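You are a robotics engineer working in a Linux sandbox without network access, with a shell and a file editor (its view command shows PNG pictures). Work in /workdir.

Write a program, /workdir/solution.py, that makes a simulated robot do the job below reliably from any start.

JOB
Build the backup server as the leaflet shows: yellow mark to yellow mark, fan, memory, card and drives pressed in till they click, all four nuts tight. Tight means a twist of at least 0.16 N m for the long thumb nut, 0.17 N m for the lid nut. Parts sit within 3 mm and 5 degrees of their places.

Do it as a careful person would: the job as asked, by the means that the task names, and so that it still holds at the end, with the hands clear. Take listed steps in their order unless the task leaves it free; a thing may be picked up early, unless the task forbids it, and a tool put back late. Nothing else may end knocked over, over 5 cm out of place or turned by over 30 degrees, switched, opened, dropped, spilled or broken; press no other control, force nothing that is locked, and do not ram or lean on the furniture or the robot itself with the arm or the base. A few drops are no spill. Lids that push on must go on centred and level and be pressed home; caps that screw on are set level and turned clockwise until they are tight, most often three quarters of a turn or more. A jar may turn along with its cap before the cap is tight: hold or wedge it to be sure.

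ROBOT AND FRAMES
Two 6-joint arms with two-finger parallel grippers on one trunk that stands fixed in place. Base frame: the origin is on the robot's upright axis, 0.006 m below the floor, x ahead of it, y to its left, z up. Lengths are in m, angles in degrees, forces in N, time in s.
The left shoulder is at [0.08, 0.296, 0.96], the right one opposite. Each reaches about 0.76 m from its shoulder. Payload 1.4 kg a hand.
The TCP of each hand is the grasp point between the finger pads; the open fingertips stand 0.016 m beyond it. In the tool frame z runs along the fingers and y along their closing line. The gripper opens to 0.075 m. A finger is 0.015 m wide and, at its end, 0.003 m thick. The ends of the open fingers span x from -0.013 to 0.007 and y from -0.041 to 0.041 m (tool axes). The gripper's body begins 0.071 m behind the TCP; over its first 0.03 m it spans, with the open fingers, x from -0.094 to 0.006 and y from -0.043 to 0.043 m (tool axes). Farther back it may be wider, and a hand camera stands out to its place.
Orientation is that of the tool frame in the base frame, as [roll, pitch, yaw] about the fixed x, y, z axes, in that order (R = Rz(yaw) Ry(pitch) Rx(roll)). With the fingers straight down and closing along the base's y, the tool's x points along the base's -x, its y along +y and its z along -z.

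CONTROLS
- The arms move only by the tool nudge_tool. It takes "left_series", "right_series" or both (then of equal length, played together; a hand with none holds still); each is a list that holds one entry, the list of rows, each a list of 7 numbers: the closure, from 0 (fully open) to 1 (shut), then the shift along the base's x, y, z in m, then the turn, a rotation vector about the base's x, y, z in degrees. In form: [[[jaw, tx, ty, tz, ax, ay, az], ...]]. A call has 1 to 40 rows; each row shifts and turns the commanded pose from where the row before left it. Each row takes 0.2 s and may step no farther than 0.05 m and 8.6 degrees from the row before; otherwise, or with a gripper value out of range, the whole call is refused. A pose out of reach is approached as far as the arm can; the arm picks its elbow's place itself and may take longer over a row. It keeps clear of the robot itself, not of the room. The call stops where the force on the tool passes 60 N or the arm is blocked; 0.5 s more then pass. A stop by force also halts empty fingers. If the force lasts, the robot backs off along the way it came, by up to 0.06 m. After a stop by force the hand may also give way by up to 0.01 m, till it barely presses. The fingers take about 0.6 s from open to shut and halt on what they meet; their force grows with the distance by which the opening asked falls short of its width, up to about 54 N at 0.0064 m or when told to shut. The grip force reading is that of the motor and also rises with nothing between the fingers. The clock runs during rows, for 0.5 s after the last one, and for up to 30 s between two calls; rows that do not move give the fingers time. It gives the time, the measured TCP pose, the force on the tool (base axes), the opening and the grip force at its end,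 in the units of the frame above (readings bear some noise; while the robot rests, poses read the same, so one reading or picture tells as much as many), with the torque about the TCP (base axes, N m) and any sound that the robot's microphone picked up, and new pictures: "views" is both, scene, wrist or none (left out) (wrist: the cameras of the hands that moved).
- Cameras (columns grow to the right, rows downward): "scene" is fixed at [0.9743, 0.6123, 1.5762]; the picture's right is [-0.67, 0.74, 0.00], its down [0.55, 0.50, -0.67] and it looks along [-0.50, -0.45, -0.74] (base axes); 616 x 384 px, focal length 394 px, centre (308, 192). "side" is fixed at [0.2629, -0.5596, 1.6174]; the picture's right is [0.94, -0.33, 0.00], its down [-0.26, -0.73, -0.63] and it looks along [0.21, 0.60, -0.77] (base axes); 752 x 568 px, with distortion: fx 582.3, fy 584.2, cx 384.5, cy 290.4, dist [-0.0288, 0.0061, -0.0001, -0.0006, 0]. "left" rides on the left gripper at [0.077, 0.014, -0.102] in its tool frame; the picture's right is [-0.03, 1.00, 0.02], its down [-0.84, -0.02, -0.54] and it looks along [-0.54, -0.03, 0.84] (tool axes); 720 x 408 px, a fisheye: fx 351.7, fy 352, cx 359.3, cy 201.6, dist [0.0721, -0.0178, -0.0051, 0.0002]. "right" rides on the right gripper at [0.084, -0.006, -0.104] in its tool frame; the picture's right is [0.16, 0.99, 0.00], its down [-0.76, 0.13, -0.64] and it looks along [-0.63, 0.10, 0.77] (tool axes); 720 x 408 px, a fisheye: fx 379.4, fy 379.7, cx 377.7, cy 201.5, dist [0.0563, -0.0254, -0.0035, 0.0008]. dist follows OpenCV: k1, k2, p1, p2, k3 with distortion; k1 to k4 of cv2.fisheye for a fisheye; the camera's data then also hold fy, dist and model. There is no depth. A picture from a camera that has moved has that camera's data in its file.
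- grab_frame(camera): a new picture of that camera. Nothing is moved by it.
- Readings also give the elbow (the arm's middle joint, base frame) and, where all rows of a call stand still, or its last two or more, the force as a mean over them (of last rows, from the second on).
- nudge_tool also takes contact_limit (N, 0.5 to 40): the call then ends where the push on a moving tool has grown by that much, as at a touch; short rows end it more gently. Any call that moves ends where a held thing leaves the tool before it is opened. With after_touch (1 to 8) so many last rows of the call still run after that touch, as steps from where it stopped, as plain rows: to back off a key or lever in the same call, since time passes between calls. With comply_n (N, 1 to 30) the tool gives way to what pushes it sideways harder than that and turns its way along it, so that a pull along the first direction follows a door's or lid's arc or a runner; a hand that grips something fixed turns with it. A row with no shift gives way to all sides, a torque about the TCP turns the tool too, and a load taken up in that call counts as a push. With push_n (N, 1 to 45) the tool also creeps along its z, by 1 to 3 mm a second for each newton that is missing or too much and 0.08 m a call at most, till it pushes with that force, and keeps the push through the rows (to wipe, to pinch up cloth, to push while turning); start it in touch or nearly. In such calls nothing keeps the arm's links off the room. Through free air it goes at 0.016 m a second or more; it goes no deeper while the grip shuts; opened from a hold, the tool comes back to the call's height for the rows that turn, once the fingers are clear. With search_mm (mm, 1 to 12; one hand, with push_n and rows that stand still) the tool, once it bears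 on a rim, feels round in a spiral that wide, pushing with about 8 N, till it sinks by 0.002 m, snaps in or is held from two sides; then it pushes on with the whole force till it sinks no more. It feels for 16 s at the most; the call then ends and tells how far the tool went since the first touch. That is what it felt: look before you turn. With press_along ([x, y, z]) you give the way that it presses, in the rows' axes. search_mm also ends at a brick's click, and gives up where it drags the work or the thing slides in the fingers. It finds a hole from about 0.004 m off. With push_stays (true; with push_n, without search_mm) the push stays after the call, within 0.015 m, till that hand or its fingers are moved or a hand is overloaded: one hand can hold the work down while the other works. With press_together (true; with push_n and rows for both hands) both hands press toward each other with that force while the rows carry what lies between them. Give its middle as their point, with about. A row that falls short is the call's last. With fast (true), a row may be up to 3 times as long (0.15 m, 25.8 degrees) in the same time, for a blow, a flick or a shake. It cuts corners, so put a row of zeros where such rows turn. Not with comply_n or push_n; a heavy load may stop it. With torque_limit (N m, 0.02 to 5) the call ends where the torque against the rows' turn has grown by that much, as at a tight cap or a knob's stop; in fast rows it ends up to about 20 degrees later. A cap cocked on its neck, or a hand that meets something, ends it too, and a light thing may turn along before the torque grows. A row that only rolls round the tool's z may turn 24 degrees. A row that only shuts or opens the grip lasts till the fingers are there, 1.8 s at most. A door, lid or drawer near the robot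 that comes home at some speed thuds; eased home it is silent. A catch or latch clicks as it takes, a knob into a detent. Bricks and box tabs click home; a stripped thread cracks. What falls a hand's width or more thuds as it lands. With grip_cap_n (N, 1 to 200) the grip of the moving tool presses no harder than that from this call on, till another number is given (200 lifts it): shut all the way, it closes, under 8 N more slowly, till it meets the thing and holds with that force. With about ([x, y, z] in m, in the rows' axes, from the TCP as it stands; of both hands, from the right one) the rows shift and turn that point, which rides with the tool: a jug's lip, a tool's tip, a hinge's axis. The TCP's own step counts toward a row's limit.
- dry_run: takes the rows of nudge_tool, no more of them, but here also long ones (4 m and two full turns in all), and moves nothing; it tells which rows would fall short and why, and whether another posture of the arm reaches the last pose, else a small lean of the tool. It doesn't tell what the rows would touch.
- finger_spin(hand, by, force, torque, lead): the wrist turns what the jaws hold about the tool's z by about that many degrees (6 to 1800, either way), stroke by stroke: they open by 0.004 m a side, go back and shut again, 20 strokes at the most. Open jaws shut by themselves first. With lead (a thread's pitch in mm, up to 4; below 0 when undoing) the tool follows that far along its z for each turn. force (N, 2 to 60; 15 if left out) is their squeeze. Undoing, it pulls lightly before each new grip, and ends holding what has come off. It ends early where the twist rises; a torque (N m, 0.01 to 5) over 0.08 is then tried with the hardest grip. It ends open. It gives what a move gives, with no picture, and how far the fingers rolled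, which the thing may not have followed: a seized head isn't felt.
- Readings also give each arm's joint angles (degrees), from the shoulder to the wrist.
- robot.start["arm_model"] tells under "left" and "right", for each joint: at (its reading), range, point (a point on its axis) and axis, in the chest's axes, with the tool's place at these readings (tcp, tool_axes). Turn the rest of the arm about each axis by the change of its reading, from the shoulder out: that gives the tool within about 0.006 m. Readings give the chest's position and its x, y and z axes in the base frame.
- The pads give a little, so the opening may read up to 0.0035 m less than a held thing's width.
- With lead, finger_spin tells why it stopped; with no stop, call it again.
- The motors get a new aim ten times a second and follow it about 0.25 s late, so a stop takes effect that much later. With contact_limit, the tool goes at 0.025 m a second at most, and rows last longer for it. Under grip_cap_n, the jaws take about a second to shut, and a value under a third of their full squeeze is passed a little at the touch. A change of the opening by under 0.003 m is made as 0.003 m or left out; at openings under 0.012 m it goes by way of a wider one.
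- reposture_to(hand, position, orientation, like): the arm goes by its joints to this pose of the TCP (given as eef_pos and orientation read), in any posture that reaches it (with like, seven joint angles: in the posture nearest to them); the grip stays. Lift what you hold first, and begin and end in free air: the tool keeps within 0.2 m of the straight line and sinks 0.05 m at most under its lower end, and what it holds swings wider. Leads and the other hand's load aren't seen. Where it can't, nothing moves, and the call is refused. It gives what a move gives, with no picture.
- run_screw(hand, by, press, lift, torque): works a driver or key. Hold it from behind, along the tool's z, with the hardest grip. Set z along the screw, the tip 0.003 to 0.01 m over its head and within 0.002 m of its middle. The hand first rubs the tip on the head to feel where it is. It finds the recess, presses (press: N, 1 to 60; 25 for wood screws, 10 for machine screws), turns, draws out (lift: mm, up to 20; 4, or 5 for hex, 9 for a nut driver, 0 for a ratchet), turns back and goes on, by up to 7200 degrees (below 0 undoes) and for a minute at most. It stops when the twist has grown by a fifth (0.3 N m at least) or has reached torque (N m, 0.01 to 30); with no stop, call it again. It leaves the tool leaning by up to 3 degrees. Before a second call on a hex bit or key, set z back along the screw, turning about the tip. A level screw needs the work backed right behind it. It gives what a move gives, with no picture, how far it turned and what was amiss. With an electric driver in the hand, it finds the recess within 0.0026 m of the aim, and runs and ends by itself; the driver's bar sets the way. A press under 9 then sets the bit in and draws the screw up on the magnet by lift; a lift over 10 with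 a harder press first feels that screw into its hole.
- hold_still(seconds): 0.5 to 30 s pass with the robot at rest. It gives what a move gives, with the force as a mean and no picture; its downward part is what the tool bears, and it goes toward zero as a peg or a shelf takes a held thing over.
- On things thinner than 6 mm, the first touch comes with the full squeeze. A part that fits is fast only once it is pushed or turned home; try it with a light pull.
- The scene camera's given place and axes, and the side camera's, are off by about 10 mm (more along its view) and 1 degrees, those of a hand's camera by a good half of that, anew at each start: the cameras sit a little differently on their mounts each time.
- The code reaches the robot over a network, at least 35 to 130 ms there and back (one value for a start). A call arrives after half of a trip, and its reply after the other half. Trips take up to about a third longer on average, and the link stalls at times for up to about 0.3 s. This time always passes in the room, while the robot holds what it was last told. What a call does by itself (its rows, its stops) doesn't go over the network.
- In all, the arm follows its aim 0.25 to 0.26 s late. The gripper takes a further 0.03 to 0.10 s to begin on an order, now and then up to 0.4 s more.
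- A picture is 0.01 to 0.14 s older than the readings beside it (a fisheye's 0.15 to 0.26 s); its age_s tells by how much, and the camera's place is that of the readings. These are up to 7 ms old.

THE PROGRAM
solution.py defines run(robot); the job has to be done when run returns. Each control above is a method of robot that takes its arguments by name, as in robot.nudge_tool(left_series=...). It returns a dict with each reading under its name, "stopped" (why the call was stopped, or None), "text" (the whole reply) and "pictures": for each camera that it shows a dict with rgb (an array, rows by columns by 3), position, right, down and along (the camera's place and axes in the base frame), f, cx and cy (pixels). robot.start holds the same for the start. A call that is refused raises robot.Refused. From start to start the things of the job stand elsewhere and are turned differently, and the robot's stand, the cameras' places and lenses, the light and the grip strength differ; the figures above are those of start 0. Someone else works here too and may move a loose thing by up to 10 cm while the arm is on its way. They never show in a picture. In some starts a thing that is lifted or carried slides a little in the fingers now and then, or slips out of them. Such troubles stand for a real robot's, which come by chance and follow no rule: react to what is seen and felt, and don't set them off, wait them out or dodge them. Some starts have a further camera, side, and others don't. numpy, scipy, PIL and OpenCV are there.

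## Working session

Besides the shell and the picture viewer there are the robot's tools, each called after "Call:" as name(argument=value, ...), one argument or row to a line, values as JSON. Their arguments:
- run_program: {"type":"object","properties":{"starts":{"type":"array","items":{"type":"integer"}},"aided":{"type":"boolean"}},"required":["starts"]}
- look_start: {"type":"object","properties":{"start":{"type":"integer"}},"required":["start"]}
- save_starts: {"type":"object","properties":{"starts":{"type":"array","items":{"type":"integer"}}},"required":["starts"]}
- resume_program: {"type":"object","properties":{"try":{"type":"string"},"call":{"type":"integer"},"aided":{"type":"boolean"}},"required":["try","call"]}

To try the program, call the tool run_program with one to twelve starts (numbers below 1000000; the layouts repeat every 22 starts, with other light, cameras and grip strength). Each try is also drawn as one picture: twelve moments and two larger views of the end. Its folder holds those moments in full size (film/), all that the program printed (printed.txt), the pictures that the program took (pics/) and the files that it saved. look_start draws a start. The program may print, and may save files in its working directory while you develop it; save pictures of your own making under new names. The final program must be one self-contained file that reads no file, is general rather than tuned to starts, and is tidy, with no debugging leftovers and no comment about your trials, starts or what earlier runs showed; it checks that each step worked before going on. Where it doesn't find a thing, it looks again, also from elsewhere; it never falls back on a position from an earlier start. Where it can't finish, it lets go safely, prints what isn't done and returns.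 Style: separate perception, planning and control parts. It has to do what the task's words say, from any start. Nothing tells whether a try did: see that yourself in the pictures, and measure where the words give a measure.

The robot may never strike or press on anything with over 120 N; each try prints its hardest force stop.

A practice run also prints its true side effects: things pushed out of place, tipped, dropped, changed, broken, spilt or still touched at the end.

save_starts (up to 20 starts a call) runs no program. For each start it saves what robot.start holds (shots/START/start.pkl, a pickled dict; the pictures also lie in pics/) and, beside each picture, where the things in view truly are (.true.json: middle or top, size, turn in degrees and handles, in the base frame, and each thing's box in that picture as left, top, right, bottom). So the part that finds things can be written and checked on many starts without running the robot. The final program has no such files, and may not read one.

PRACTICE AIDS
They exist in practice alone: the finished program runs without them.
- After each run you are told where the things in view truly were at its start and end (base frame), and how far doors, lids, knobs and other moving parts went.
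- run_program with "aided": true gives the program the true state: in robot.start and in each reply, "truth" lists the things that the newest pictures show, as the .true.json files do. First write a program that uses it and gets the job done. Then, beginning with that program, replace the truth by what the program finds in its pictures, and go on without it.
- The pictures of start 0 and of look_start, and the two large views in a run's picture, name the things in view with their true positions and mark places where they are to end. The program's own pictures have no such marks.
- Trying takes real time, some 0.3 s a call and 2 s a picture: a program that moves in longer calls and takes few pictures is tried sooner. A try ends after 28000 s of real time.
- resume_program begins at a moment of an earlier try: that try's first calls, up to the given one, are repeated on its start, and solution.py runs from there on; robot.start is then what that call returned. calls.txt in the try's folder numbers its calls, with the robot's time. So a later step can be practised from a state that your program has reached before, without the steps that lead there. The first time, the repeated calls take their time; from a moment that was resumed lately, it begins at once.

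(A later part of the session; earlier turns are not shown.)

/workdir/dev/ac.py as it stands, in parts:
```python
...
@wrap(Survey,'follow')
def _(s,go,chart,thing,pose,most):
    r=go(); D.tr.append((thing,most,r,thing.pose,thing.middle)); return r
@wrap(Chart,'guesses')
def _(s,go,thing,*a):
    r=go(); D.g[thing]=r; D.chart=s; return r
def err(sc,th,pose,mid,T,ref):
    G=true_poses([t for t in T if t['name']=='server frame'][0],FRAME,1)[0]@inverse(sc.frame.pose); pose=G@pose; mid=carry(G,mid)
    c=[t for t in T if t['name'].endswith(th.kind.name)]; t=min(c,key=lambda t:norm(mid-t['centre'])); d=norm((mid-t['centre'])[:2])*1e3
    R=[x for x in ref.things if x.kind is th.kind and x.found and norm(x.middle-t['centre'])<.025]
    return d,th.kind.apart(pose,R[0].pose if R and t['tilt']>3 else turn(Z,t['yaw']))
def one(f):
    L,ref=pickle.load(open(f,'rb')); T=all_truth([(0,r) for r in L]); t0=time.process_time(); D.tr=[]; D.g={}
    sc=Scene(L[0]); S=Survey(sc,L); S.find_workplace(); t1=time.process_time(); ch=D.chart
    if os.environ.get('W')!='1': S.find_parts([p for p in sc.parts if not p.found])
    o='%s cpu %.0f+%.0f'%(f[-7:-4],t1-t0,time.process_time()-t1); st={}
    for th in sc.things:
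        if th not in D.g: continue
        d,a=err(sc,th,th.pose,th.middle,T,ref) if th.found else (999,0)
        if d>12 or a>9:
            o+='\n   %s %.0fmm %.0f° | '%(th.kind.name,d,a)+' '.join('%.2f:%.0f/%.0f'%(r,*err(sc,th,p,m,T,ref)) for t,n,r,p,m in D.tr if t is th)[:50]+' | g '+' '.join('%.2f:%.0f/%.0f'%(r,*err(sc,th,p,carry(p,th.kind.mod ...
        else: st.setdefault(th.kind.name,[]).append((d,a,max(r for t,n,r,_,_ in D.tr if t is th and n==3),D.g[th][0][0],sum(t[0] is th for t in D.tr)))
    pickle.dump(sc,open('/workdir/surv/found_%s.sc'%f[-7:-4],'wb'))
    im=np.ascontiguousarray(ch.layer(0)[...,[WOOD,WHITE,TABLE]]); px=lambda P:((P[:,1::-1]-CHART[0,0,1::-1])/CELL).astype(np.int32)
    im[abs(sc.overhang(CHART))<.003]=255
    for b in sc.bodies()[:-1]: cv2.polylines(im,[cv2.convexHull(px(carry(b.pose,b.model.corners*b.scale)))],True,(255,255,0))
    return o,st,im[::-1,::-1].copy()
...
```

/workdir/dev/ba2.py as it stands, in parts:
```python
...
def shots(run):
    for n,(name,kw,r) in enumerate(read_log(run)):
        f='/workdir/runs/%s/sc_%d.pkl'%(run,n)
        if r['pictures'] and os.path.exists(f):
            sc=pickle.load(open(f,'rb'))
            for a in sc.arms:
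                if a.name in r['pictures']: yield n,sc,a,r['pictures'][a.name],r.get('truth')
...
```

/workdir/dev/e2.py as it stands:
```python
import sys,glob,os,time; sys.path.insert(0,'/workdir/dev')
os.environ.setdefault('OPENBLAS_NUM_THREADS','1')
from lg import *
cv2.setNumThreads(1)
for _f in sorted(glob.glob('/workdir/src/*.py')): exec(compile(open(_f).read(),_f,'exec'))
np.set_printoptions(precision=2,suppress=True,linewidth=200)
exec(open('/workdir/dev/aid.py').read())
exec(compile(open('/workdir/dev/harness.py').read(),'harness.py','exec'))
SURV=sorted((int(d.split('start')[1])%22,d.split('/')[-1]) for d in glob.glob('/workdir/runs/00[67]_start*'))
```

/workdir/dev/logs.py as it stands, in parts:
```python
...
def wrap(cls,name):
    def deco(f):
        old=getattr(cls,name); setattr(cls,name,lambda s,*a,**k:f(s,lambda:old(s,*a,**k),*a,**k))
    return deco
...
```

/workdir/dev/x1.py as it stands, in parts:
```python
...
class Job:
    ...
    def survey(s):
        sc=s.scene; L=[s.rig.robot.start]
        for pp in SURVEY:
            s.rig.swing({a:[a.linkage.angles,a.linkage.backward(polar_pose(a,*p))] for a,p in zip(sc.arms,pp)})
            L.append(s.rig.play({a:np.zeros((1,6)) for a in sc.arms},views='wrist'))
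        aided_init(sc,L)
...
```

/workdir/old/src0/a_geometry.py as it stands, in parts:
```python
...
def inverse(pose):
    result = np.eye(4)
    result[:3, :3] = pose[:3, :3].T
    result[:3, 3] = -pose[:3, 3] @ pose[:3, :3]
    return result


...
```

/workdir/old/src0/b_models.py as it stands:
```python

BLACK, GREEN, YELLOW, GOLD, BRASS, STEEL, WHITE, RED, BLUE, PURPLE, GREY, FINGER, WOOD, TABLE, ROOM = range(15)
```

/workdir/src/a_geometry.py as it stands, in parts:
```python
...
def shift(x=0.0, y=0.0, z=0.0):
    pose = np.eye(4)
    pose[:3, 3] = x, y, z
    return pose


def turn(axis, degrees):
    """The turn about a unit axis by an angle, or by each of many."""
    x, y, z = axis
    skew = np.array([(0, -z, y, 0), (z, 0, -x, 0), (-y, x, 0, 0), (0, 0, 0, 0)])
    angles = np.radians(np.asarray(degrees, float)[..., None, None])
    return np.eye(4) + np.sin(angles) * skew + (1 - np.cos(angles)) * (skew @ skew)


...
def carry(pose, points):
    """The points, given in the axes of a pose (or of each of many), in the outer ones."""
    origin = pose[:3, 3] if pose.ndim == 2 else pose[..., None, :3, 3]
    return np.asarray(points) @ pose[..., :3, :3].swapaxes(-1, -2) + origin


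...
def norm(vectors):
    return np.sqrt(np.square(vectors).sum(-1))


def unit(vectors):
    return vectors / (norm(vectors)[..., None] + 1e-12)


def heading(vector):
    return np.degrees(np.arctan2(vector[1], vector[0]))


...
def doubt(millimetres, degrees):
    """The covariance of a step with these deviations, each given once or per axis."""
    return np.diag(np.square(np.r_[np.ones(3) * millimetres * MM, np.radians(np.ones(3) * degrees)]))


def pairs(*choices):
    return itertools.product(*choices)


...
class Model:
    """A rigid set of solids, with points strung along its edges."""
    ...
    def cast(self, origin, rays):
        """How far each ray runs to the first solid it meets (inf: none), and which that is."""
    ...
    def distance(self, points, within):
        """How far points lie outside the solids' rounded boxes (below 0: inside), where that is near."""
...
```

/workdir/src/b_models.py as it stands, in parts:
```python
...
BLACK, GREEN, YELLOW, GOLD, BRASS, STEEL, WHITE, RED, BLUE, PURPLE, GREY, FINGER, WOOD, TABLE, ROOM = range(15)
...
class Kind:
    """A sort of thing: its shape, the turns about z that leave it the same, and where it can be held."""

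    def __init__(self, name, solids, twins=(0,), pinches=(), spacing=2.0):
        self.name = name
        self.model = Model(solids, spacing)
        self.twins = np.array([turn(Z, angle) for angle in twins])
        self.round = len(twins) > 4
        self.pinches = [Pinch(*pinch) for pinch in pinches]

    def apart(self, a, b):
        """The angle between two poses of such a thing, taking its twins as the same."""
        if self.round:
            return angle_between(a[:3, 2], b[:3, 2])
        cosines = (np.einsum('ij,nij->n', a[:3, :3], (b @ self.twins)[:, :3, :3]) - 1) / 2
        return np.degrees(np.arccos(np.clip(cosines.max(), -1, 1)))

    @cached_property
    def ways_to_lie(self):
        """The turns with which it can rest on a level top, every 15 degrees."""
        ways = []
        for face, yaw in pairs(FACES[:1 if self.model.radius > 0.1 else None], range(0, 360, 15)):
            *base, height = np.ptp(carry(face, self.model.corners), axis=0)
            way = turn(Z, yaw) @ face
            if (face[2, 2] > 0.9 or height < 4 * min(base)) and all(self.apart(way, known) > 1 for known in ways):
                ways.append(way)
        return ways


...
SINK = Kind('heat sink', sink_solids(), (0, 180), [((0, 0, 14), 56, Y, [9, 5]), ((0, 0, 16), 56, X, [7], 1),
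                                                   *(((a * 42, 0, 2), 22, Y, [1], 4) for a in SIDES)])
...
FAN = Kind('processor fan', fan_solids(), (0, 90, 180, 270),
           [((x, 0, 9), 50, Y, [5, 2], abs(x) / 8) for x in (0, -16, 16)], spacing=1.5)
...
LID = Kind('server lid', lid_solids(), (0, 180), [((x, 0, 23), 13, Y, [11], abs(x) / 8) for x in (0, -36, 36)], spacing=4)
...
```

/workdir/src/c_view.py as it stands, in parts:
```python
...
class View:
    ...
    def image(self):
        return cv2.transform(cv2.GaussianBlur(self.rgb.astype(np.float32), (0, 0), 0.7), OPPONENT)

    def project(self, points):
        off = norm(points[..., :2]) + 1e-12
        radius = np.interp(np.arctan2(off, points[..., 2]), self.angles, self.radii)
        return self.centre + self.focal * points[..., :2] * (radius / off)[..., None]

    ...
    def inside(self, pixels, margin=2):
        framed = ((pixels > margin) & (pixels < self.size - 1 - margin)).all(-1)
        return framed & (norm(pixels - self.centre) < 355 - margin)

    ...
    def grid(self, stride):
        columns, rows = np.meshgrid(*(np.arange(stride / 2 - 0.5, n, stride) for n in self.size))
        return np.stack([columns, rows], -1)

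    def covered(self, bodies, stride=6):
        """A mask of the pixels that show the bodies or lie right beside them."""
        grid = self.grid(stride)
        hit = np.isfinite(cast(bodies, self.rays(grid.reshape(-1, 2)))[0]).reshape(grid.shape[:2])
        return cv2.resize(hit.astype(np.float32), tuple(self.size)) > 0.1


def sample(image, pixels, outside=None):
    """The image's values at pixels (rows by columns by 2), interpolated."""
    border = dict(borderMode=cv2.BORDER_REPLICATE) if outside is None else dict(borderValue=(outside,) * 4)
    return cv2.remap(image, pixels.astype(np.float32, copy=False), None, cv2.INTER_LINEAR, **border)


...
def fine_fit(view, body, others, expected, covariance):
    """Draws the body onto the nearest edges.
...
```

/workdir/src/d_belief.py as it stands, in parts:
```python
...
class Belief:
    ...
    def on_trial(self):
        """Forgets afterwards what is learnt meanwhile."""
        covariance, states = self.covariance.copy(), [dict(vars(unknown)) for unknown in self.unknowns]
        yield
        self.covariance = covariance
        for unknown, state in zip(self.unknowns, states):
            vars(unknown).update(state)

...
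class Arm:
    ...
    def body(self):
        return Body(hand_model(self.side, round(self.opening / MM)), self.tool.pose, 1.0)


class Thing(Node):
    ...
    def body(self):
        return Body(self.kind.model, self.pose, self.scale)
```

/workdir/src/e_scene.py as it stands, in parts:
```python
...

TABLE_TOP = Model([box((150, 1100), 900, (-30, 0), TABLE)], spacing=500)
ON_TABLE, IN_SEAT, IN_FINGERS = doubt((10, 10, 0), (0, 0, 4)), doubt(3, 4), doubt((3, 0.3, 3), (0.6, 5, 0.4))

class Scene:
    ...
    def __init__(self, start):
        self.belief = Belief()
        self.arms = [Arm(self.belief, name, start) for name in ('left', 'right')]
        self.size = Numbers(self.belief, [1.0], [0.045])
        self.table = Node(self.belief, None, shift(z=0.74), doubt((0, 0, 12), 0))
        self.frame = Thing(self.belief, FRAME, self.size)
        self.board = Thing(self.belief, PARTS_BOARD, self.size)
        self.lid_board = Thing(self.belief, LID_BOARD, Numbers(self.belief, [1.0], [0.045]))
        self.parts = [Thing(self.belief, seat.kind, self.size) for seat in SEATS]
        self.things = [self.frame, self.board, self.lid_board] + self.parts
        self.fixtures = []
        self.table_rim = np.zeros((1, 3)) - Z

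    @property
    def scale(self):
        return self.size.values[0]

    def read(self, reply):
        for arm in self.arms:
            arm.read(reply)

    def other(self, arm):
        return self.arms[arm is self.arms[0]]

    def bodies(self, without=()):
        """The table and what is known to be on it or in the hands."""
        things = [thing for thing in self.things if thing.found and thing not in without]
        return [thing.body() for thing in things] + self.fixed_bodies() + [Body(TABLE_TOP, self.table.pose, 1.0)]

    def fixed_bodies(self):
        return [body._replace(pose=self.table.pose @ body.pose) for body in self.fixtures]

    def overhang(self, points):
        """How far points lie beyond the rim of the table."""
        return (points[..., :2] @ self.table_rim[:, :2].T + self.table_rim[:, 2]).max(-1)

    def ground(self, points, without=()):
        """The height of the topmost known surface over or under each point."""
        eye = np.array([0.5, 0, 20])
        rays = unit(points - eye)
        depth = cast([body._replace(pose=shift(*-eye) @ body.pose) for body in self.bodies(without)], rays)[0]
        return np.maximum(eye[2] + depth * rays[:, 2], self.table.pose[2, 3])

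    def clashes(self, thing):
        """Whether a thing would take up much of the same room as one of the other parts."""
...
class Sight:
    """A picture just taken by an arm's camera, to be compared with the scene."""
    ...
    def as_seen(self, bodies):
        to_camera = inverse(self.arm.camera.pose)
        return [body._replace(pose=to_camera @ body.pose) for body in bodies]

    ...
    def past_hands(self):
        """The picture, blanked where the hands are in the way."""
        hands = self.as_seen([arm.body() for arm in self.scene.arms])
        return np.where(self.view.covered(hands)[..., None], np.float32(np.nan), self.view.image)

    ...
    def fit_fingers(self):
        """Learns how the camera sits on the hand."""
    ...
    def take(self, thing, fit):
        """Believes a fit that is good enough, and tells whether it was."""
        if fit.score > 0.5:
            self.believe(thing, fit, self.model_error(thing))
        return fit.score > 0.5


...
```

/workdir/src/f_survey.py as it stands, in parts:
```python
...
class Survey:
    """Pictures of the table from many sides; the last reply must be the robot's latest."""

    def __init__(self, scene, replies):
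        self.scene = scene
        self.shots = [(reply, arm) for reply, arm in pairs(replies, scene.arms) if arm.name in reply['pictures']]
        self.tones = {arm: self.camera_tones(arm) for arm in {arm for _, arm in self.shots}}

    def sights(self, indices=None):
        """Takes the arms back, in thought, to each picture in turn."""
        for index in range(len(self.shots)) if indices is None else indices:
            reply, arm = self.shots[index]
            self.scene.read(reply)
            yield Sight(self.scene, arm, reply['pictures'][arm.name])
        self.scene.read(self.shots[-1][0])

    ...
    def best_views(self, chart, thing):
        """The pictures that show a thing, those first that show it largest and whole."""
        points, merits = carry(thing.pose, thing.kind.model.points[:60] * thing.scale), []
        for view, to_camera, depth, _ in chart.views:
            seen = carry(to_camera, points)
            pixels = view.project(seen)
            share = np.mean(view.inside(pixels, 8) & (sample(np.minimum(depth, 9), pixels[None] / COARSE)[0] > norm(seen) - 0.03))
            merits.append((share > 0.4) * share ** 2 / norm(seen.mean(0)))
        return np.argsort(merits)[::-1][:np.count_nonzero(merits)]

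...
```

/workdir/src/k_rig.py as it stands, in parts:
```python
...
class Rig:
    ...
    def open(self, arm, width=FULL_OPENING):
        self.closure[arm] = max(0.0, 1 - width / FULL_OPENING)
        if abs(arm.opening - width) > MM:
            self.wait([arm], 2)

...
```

View /workdir/v/a.png

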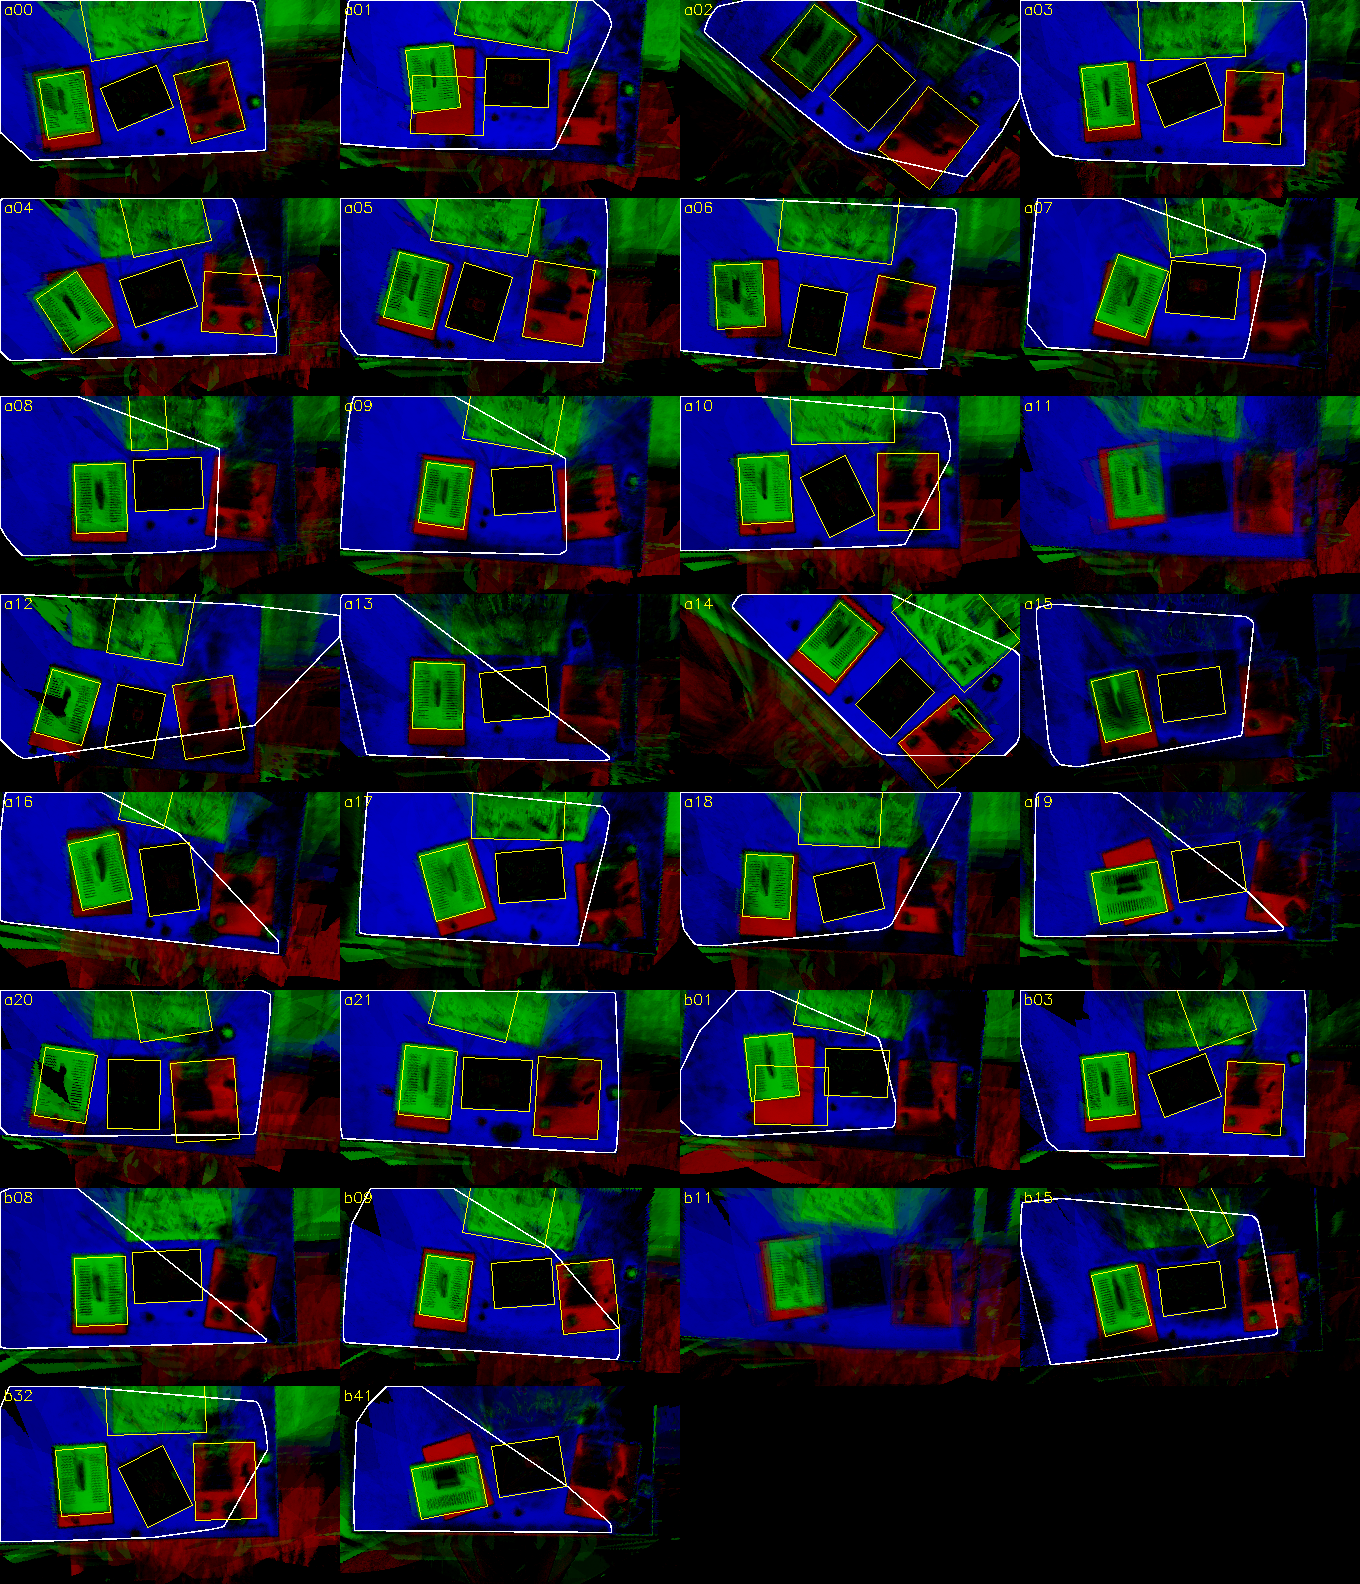

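```bash
cd /workdir/dev; cat > ../src/f_charts.py <<'E'


# =============================================================================
# Perception: charts of the table, drawn from many pictures
# =============================================================================

# For each colour of the palette the mean and the spread of its tone: the logarithms of its brightness,
# of red against green and of yellow against blue, counted from the grey of the fingers.
TONES, TONE_SPREADS = np.hsplit(np.array([
    (-0.45, 0.0, -0.02, 0.3, 0.07, 0.1), (-0.2, -0.75, 0.0, 0.3, 0.27, 0.15), (0.45, 0.12, 1.5, 0.3, 0.1, 0.6),
    (0.4, 0.15, 0.85, 0.3, 0.08, 0.25), (0.05, 0.24, 0.95, 0.35, 0.11, 0.3), (0.05, -0.02, 0.0, 0.38, 0.07, 0.1),
    (0.85, -0.05, -0.02, 0.33, 0.07, 0.1), (-0.45, 1.15, 0.7, 0.35, 0.35, 0.35), (-0.1, -0.43, -0.8, 0.4, 0.25, 0.28),
    (0.4, 0.1, -0.35, 0.35, 0.1, 0.16), (0.6, -0.07, -0.1, 0.38, 0.07, 0.1), (0.0, 0.0, 0.0, 0.43, 0.05, 0.07),
    (0.35, 0.19, 0.45, 0.4, 0.07, 0.11), (0.2, -0.17, -0.24, 0.4, 0.05, 0.06), (0.3, 0.0, 0.1, 0.8, 0.3, 0.4)], np.float32), 2)
TONE_AXES = np.array([(1 / 3, 1 / 3, 1 / 3), (1, -1, 0), (0.5, 0.5, -1)], np.float32)
COARSE = 3
CELL = 0.004
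CHART = np.stack(np.meshgrid(np.arange(0.1, 0.93, CELL), np.arange(-0.7, 0.7, CELL), 0, indexing='ij'), -1)[:, :, 0]


def tones_of(view):
    coarse = cv2.resize(view.rgb, tuple(view.size // COARSE), interpolation=cv2.INTER_AREA)
    return np.log(coarse + np.float32(10)) @ TONE_AXES.T


def blurred(image, width):
    return np.atleast_3d(cv2.GaussianBlur(image.astype(np.float32), (0, 0), width, borderType=cv2.BORDER_REPLICATE))


def relief(tones):
    """The ways in which tones stand out from those around them, all of about the same strength."""
    change = (tones - blurred(tones, 3)) * np.float32([1, 2, 1.5])
    return change / (norm(change)[..., None] + np.float32(0.12))


def seen_from_above(kind, scale):
    """The colours, cell by cell, of a kind of thing that stands on the table."""
    xs, ys = (np.arange(-n, n + 1) * CELL / scale for n in (kind.model.corners.max(0)[:2] * scale / CELL).astype(int) + 7)
    depth, which = kind.model.cast(20 * Z, unit(np.array(list(pairs(xs, ys, [-20])))))
    return np.where(np.isfinite(depth), kind.model.colours[which], TABLE).reshape(len(xs), -1)


class TopView:
    """The table and the flat things on it, as most pictures agree they look from above."""

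    def __init__(self, survey):
        layers = []
        for sight in survey.sights():
            pixels = sight.view.project(carry(inverse(sight.arm.camera.pose) @ survey.scene.table.pose, CHART + 0.007 * Z))
            hidden = sight.view.covered(sight.hands)[::COARSE, ::COARSE, None]
            tones = np.where(hidden, np.float32(np.nan), tones_of(sight.view) - survey.greys[sight.arm])
            layers.append(sample(tones, (pixels + 0.5) / COARSE - 0.5, np.nan))
        layers = np.sort(layers, axis=0)
        median = np.take_along_axis(layers, np.isfinite(layers).sum(0, keepdims=True) // 2, 0)[0]
        self.relief = relief(np.where(np.isnan(median), TONES[TABLE], median))

    def match(self, colours, yaws, allowed):
        """The pose on the table, at an allowed cell, at which a pattern of colours shows best."""
        pattern, size, best = relief(TONES[colours]), int(np.hypot(*colours.shape)) | 1, (-np.inf, None)
        for yaw in yaws:
            middle = (np.array(colours.shape[::-1]) - 1) / 2
            warp = cv2.getRotationMatrix2D(tuple(middle), float(yaw), 1)
            warp[:, 2] += size // 2 - middle
            kernel = cv2.warpAffine(pattern, warp, (size, size))
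            scores = sum(cv2.filter2D(self.relief[..., k], -1, kernel[..., k], borderType=cv2.BORDER_CONSTANT) for k in range(3))
            cell = np.unravel_index((scores * allowed).argmax(), scores.shape)
            if scores[cell] > best[0]:
                best = scores[cell], shift(*CHART[cell]) @ turn(Z, yaw)
        return best[1]


@lru_cache(maxsize=None)
def colour_spots(kind):
    """Points on a kind of thing, from its middle, with the direction from which each shows and its colour."""
    random, rows = np.random.default_rng(0), []
    for direction in unit(random.standard_normal((60, 3))):
        aims = random.uniform(kind.model.corners.min(0), kind.model.corners.max(0), (100, 3)) - kind.model.middle
        rays = unit(aims - direction)
        depth, which = kind.model.cast(kind.model.middle + direction, rays)
        rows += [(direction + rays[k] * depth[k], direction, kind.model.colours[which[k]]) for k in np.flatnonzero(depth < 2)]
    order = random.permutation(len(rows))
    return [np.array(column)[order] for column in zip(*rows)]


def unexplained(tones, colours):
    """How much (0 to 255) each pixel shows of each colour, other than those expected there in the light at hand."""
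    misses, backdrop = tones - TONES[colours], np.isin(colours, (TABLE, WOOD))[..., None]
    light, means = np.zeros(3, np.float32), TONES.copy()
    for width in 3, 1.5, 1:
        weights = backdrop * np.exp(-np.square((misses - light) / (width * np.float32([0.5, 0.1, 0.14]))).sum(-1, keepdims=True))
        on_table = weights * (colours == TABLE)[..., None]
        tint = (on_table * (misses - light)).sum((0, 1)) / (on_table.sum() + 50) * (0.5, 1, 1)
        misses[colours == TABLE] -= tint
        means[TABLE] += tint
        light = blurred(weights * misses, 10) / (blurred(weights, 10) + 0.02)
    squares = sum(np.square(((tones - light)[..., k, None] - means[:, k]) / TONE_SPREADS[:, k]) for k in range(3))
    seen = 1 / (np.square(np.square(1 + squares / 6)) * np.sqrt(TONE_SPREADS.prod(1)))
    expected = cv2.dilate(np.eye(len(TONES), dtype=np.uint8)[colours], None)
    rivals = 3 * (seen * expected).max(-1, keepdims=True) + 0.25 * seen.max(-1, keepdims=True)
    return (255 * np.clip((seen / (seen + rivals) - 0.25) / 0.55, 0, 1)).astype(np.uint8)


def likely_cells(kind, evidence, allowed):
    """The cells round the few places where a kind's colours gather in a patch of its size."""
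    colours, counts = np.unique(colour_spots(kind)[2], return_counts=True)
    size = 0.35 * kind.model.radius / CELL
    patches = blurred(evidence[..., colours], size) - 0.7 * blurred(evidence[..., colours], 3 * size)
    strength = np.exp(np.average(np.log(np.maximum(patches, 1)), -1, np.sqrt(counts))) * allowed
    cells = np.zeros_like(allowed)
    for _ in range(5):
        apart = norm(CHART - CHART[np.unravel_index(strength.argmax(), strength.shape)])
        cells |= apart < CELL * (size + 2)
        strength *= apart > CELL * (1.5 * size + 3)
    return np.argwhere(cells & allowed)


class ColourChart:
    """For each place above the table, how much of each colour shows there that the known things don't explain."""

    LEVELS = 20

    def __init__(self, survey, allowed):
        self.scene = scene = survey.scene
        total = np.zeros((self.LEVELS, allowed.sum(), len(TONES)), np.uint16)
        count = np.ones(total.shape[:2] + (1,), np.uint16)
        for sight in survey.sights():
            depth, colours = sight.expected(COARSE)
            evidence, depth = unexplained(tones_of(sight.view) - survey.greys[sight.arm], colours), cv2.erode(depth, None)
            for level in range(self.LEVELS):
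                seen = carry(inverse(sight.arm.camera.pose) @ scene.table.pose @ shift(z=level * CELL), CHART[allowed])
                pixels = sight.view.project(seen)
                cells = np.flatnonzero(sight.view.inside(pixels))
                columns, rows = (pixels[cells] / COARSE).astype(int).T
                free = norm(seen[cells]) < depth[rows, columns] + 0.02
                total[level, cells[free]] += evidence[rows[free], columns[free]]
                count[level, cells[free]] += 1
        self.volume = np.zeros((self.LEVELS,) + allowed.shape + (len(TONES),), np.uint8)
        self.volume[:, allowed] = total // count
        self.allowed = allowed

    def guesses(self, thing, most):
        """The poses, unlike each other and best first, at which a thing's colours show, each with how well."""
        kind, scene, rows = thing.kind, self.scene, []
        spots, directions, colours = colour_spots(kind)
        cells = likely_cells(kind, self.volume.max(0), self.allowed)
        places = CHART[tuple(cells.T)] + scene.table.pose[:3, 3]
        floors = np.minimum(scene.ground(places, [part for part in scene.parts if part.kind is not LID]) - places[:, 2], 0.02)
        for way in kind.ways_to_lie:
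            heights = floors - carry(way, kind.model.corners - kind.model.middle)[:, 2].min() * thing.scale
            total, weight = 0.0, 0.0
            for colour in np.unique(colours):
                own = carry(way, spots[(colours == colour) & (directions @ way[2, :3] > 0.5)]) * thing.scale
                if len(own) >= 15:
                    x, y, z = np.rint(np.c_[cells, heights / CELL].T[..., None] + own[:60].T[:, None] / CELL).astype(int)
                    shown = self.volume.ravel()[np.ravel_multi_index((z, x, y, colour), self.volume.shape, 'clip')].mean(1)
                    total, weight = total + len(own) ** 0.4 * np.log(shown / 255 + 0.03), weight + len(own) ** 0.4
            scores = np.exp(total / weight) * (1 if way[2, 2] > 0.9 else 0.85)
            rows += [(scores[k], shift(*places[k] + heights[k] * Z) @ way) for k in np.argsort(-scores)[:60]]
        chosen = []
        for score, pose in sorted(rows, key=lambda row: -row[0]):
            alike = [other for _, other in chosen if other[2, :3] @ pose[2, :3] > 0.9]
            near = [other for other in alike if norm((pose - other)[:2, 3]) < 0.3 * kind.model.radius + 3 * CELL]
            if len(alike) < (most if pose[2, 2] > 0.9 else most // 2) and all(kind.apart(pose, other) > 25 for other in near):
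                chosen.append((score, pose))
        return [(score, pose @ shift(*-kind.model.middle * thing.scale)) for score, pose in chosen]

    def explain(self, thing):
        """Wipes out what a thing that has been found accounts for."""
        near = norm((CHART - thing.middle)[..., :2]) < thing.kind.model.radius + 0.01
        for level, layer in enumerate(self.volume):
            points = carry(inverse(thing.pose) @ self.scene.table.pose, CHART[near] + level * CELL * Z) / thing.scale
            layer[near] *= thing.kind.model.distance(points, 0.01)[:, None] > 0.007
E
cat > ../src/g_survey.py <<'E'


# =============================================================================
# Perception: finding the things, first on the charts and then by their edges
# =============================================================================

class Survey:
    """Pictures of the table from many sides; the last reply must be the robot's latest."""

    def __init__(self, scene, replies):
        self.scene = scene
        self.shots = list(pairs(replies, scene.arms))
        greys = {arm: [] for arm in scene.arms}
        for sight in self.sights():
            fingers = sight.view.covered(sight.as_seen([sight.arm.body()]))[::COARSE, ::COARSE]
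            greys[sight.arm].append(tones_of(sight.view)[fingers])
        self.greys = {arm: np.median(np.vstack(tones), axis=0) for arm, tones in greys.items()}
        self.masks = [(sight.view, inverse(sight.arm.camera.pose), sight.view.covered(sight.hands)) for sight in self.sights()]

    def sights(self, indices=None):
        """Takes the arms back, in thought, to each picture in turn."""
        for index in range(len(self.shots)) if indices is None else indices:
            reply, arm = self.shots[index]
            self.scene.read(reply)
            yield Sight(self.scene, arm, reply['pictures'][arm.name])
        self.scene.read(self.shots[-1][0])

    def best_views(self, thing):
        """The pictures that show a thing, those first that show it largest and whole."""
        points, merits = carry(thing.pose, thing.kind.model.points[:60] * thing.scale), []
        for view, to_camera, hidden in self.masks:
            pixels = view.project(carry(to_camera, points))
            columns, rows = pixels[view.inside(pixels, 8)].astype(int).T
            share = np.sum(~hidden[rows, columns]) / len(points)
            merits.append((share > 0.35) * share ** 2 / norm(carry(to_camera, thing.middle)))
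        return np.argsort(merits)[::-1][:np.count_nonzero(merits)]

    def follow(self, thing, pose, leeway, most):
        """Fits a thing to the pictures, from a guess on and the best fits first, and tells how well that went."""
        thing.put(self.scene.table, pose, leeway)
        scores = dict.fromkeys(self.best_views(thing)[:most], 0.0)
        left, bar = list(scores), 0.78
        while left and bar > 0.49:
            for sight, index in zip(self.sights(tuple(left)), tuple(left)):
                fit = sight.fit(thing)
                scores[index] = fit.score * (fit.count > 20 and fit.share > 0.2)
                if scores[index] > bar and sight.take(thing, fit):
                    left.remove(index)
            bar = min(bar - 0.09, max(scores.values()) - 0.01)
        return sum(sorted(scores.values())[-3:]) / np.clip(np.count_nonzero(list(scores.values())) + 0.4, 1, 3)

    def away_from(self, things, distance):
        """The cells of the chart that lie on the table, within reach, and not near the middles of these things."""
        cells = (self.scene.overhang(CHART) < 0) & (norm((abs(CHART) - self.scene.arms[0].linkage.root)[..., :2]) < 0.78)
        for thing in things:
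            cells &= (norm((CHART - thing.middle)[..., :2]) > distance) | (not thing.found)
        return cells

    def find_flat(self, top, thing, allowed, height=0.0):
        pose = self.scene.table.pose @ top.match(seen_from_above(thing.kind, thing.scale), range(0, 360 // len(thing.kind.twins), 4), allowed)
        leeway = doubt((8, 8, 3), (1.5, 1.5, 3)) if height else doubt((8, 8, 0), (0, 0, 3))
        return self.follow(thing, shift(z=height) @ pose, leeway, len(self.shots))

    def find_workplace(self):
        """Finds the frame, which tells how the arms truly stand, then the table's edge, the leaflet and the boards."""
        scene, frame, lid = self.scene, self.scene.frame, self.scene.lid
        for sight in self.sights():
            sight.fit_fingers()
        if self.find_flat(TopView(self), frame, self.away_from([], 0)) < 0.55:
            frame.parent = None
            return
        top = TopView(self)
        nearer = norm(CHART) < norm(frame.pose[:2, 3]) - 0.08
        scene.edge = top.match(np.repeat([[WOOD] * 251, [TABLE] * 251], 6, axis=0), np.arange(-60, 60, 0.7), nearer)
        back, aside, _ = np.moveaxis((CHART - frame.middle) @ scene.edge[:3, :3], -1, 0)
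        yaws = heading(scene.edge[:, 0]) + np.arange(-24, 25, 3)
        scene.leaflet = top.match(np.repeat([[TABLE] * 91, [WHITE] * 91], 8, axis=0), yaws, (back > 0.1) & (abs(aside) < 0.2))
        self.find_lid(top)
        self.find_flat(top, scene.board, self.away_from([frame, lid], 0.2) & (scene.overhang(CHART) < -0.1))
        self.find_flat(top, scene.lid_board, self.away_from([frame, scene.board], 0.2) & (scene.overhang(CHART) < -0.1))

    def find_lid(self, top):
        if self.find_flat(top, self.scene.lid, self.away_from([], 0), 0.006) < 0.6:
            self.scene.lid.parent = None

    def find_part(self, chart, part):
        """Tries a part at the chart's guesses, and keeps the best if it is good enough."""
        leeway, best, where = doubt((4, 4, 3), (5, 5, 9)), 0.66, None
        for colour_score, pose in chart.guesses(part, 6):
            odds = 0.4 * colour_score + 0.04 * (pose[2, 2] - 1)
            if best < 0.88 + odds and colour_score > 0.08:
                with self.scene.belief.on_trial():
                    score = self.follow(part, pose, leeway, 3) + odds
                    if score > best and not self.scene.clashes(part):
                        best, where = score, part.pose
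        if where is not None:
            self.follow(part, where, leeway / 4, 6)
            chart.explain(part)

    def find_parts(self):
        """Looks for all the parts whose places aren't known."""
        scene = self.scene
        if not scene.lid.found:
            self.find_lid(TopView(self))
        chart = ColourChart(self, self.away_from([], 0))
        for part in sorted(scene.parts, key=lambda part: (part.kind in (SINK, FAN), -part.kind.model.radius)):
            if not part.found and part is not scene.lid:
                self.find_part(chart, part)
E
rm ../src/f_survey.py
python - <<'E'
p='/workdir/src/e_scene.py'; s=open(p).read()
s=s.replace('''        self.fixtures = []
        self.table_rim = np.zeros((1, 3)) - Z
''','''        self.sink, self.lid = (part for part in self.parts if part.kind in (SINK, LID))
        self.edge, self.leaflet = np.eye(4), shift(2)
''')
s=s.replace('''[thing.body() for thing in things] + self.fixed_bodies() + [Body(TABLE_TOP, self.table.pose, 1.0)]

    def fixed_bodies(self):
        return [body._replace(pose=self.table.pose @ body.pose) for body in self.fixtures]
''','''[thing.body() for thing in things] + [self.leaflet_body(), Body(TABLE_TOP, self.table.pose, 1.0)]

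    def leaflet_body(self):
        return Body(LEAFLET, self.table.pose @ self.leaflet, 1.0)
''')
s=s.replace('''beyond the rim of the table."""
        return (points[..., :2] @ self.table_rim[:, :2].T + self.table_rim[:, 2]).max(-1)''','''beyond the table's near edge."""
        return (self.edge[:3, 3] - points) @ self.edge[:3, 0]''')
s=s.replace('''TABLE_TOP = Model([box((150, 1100), 900, (-30, 0), TABLE)], spacing=500)
''','''TABLE_TOP = Model([box((100, 1100), 900, (-30, 0), TABLE)], spacing=500)
LEAFLET = Model([box((x, x + 50), 215, (0, min(x + 55, 285)), WHITE) for x in range(0, 350, 50)], spacing=500)
''')
s=s.replace('''    @cached_property
    def past_hands(self):
        """The picture, blanked where the hands are in the way."""
        hands = self.as_seen([arm.body() for arm in self.scene.arms])
        return np.where(self.view.covered(hands)[..., None], np.float32(np.nan), self.view.image)
''','''    @property
    def hands(self):
        return self.as_seen([arm.body() for arm in self.scene.arms])

    @cached_property
    def past_hands(self):
        """The picture, blanked where the hands are in the way."""
        return np.where(self.view.covered(self.hands)[..., None], np.float32(np.nan), self.view.image)

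    def expected(self, stride):
        """The depth and the colour that the known things would give the picture."""
        rays = self.view.rays(self.view.grid(stride))
        depth, colours = cast(self.as_seen(self.scene.bodies()) + self.hands, rays.reshape(-1, 3))[:2]
        return depth.astype(np.float32).reshape(rays.shape[:2]), colours.reshape(rays.shape[:2])
''')
s=s.replace('''        hands = self.as_seen([arm.body() for arm in self.scene.arms])
        return fine_fit(self.view, body._replace(pose=start), others + hands,''','''        return fine_fit(self.view, body._replace(pose=start), others + self.hands,''')
open(p,'w').write(s)
p='/workdir/src/b_models.py'; s=open(p).read()
s=s.replace("FACES[:1 if self.model.radius > 0.1 else None]","FACES"); open(p,'w').write(s)
s=open('ac.py').read()
s=s.replace("chart,thing,pose,most","thing,pose,lw,most").replace("@wrap(Chart,","@wrap(ColourChart,").replace("def err(","""@wrap(TopView,'match')
def _(s,go,*a): D.top=s; return go()
def err(""").replace("; ch=D.chart","").replace("S.find_parts([p for p in sc.parts if not p.found])","S.find_parts()")
s=s.replace("if th not in D.g: continue","if not any(t[0] is th for t in D.tr) and th not in D.g: continue\n        D.g.setdefault(th,[(0,th.pose)])").replace(" and n==3","")
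s=s.replace("im=np.ascontiguousarray(ch.layer(0)[...,[WOOD,WHITE,TABLE]])","im=(100+100*D.top.relief@inverse(TONE_AXES).T).clip(0,255).astype(np.uint8)").replace("<.003]=255","<.002]=255,0,0")
open('ac.py','w').write(s)
E
rm -f ../v/a.png; time W=1 python ac.py '*' > /tmp/o.txt; head -30 /tmp/o.txt
```

```text
a00 cpu 8+0; a01 cpu 9+0; a02 cpu 2+0
   server frame 999mm 0° | 0.47:0/0 | g 0.00:0/0
a03 cpu 9+0; a04 cpu 8+0; a05 cpu 2+0
   server frame 999mm 0° | 0.30:0/0 | g 0.00:0/0
a06 cpu 8+0; a07 cpu 9+0
   lid board 17mm 0° | 0.91:17/0 | g 0.00:17/0
a08 cpu 9+0; a09 cpu 9+0
   server lid 31mm 0° | 0.83:32/0 | g 0.00:31/0
a10 cpu 9+0; a11 cpu 8+0
   lid board 13mm 0° | 0.90:13/0 | g 0.00:13/0
a12 cpu 8+0; a13 cpu 8+0; a14 cpu 8+0
   lid board 18mm 1° | 0.99:18/1 | g 0.00:18/1
   server lid 999mm 0° | 0.36:580/80 | g 0.00:580/80
a15 cpu 9+0; a16 cpu 9+0
   lid board 76mm 89° | 0.69:76/89 | g 0.00:76/89
a17 cpu 2+0
   server frame 999mm 0° | 0.32:0/0 | g 0.00:0/0
a18 cpu 8+0; a19 cpu 9+0
   lid board 13mm 1° | 0.00:13/1 | g 0.00:13/1
a20 cpu 8+0; a21 cpu 9+0; b01 cpu 9+0; b03 cpu 9+0; b08 cpu 9+0; b09 cpu 9+0; b11 cpu 8+0; b15 cpu 8+0; b32 cpu 8+0; b41 cpu 8+0; 
server frame    27 d 0.0 a 0.0/0.0 fit 0.81/0.76 col 0.00/0.00 n 1.0
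parts board     27 d 2.0 a 0.4/1.1 fit 0.87/0.76 col 0.00/0.00 n 1.0
lid board       22 d 6.9 a 0.5/2.5 fit 0.77/0.00 col 0.00/0.00 n 1.0
server lid      25 d 2.6 a 0.5/1.0 fit 1.00/0.97 col 0.00/0.00 n 1.0
real	2m2.641s
user	3m56.264s
sys	0m0.896s
```

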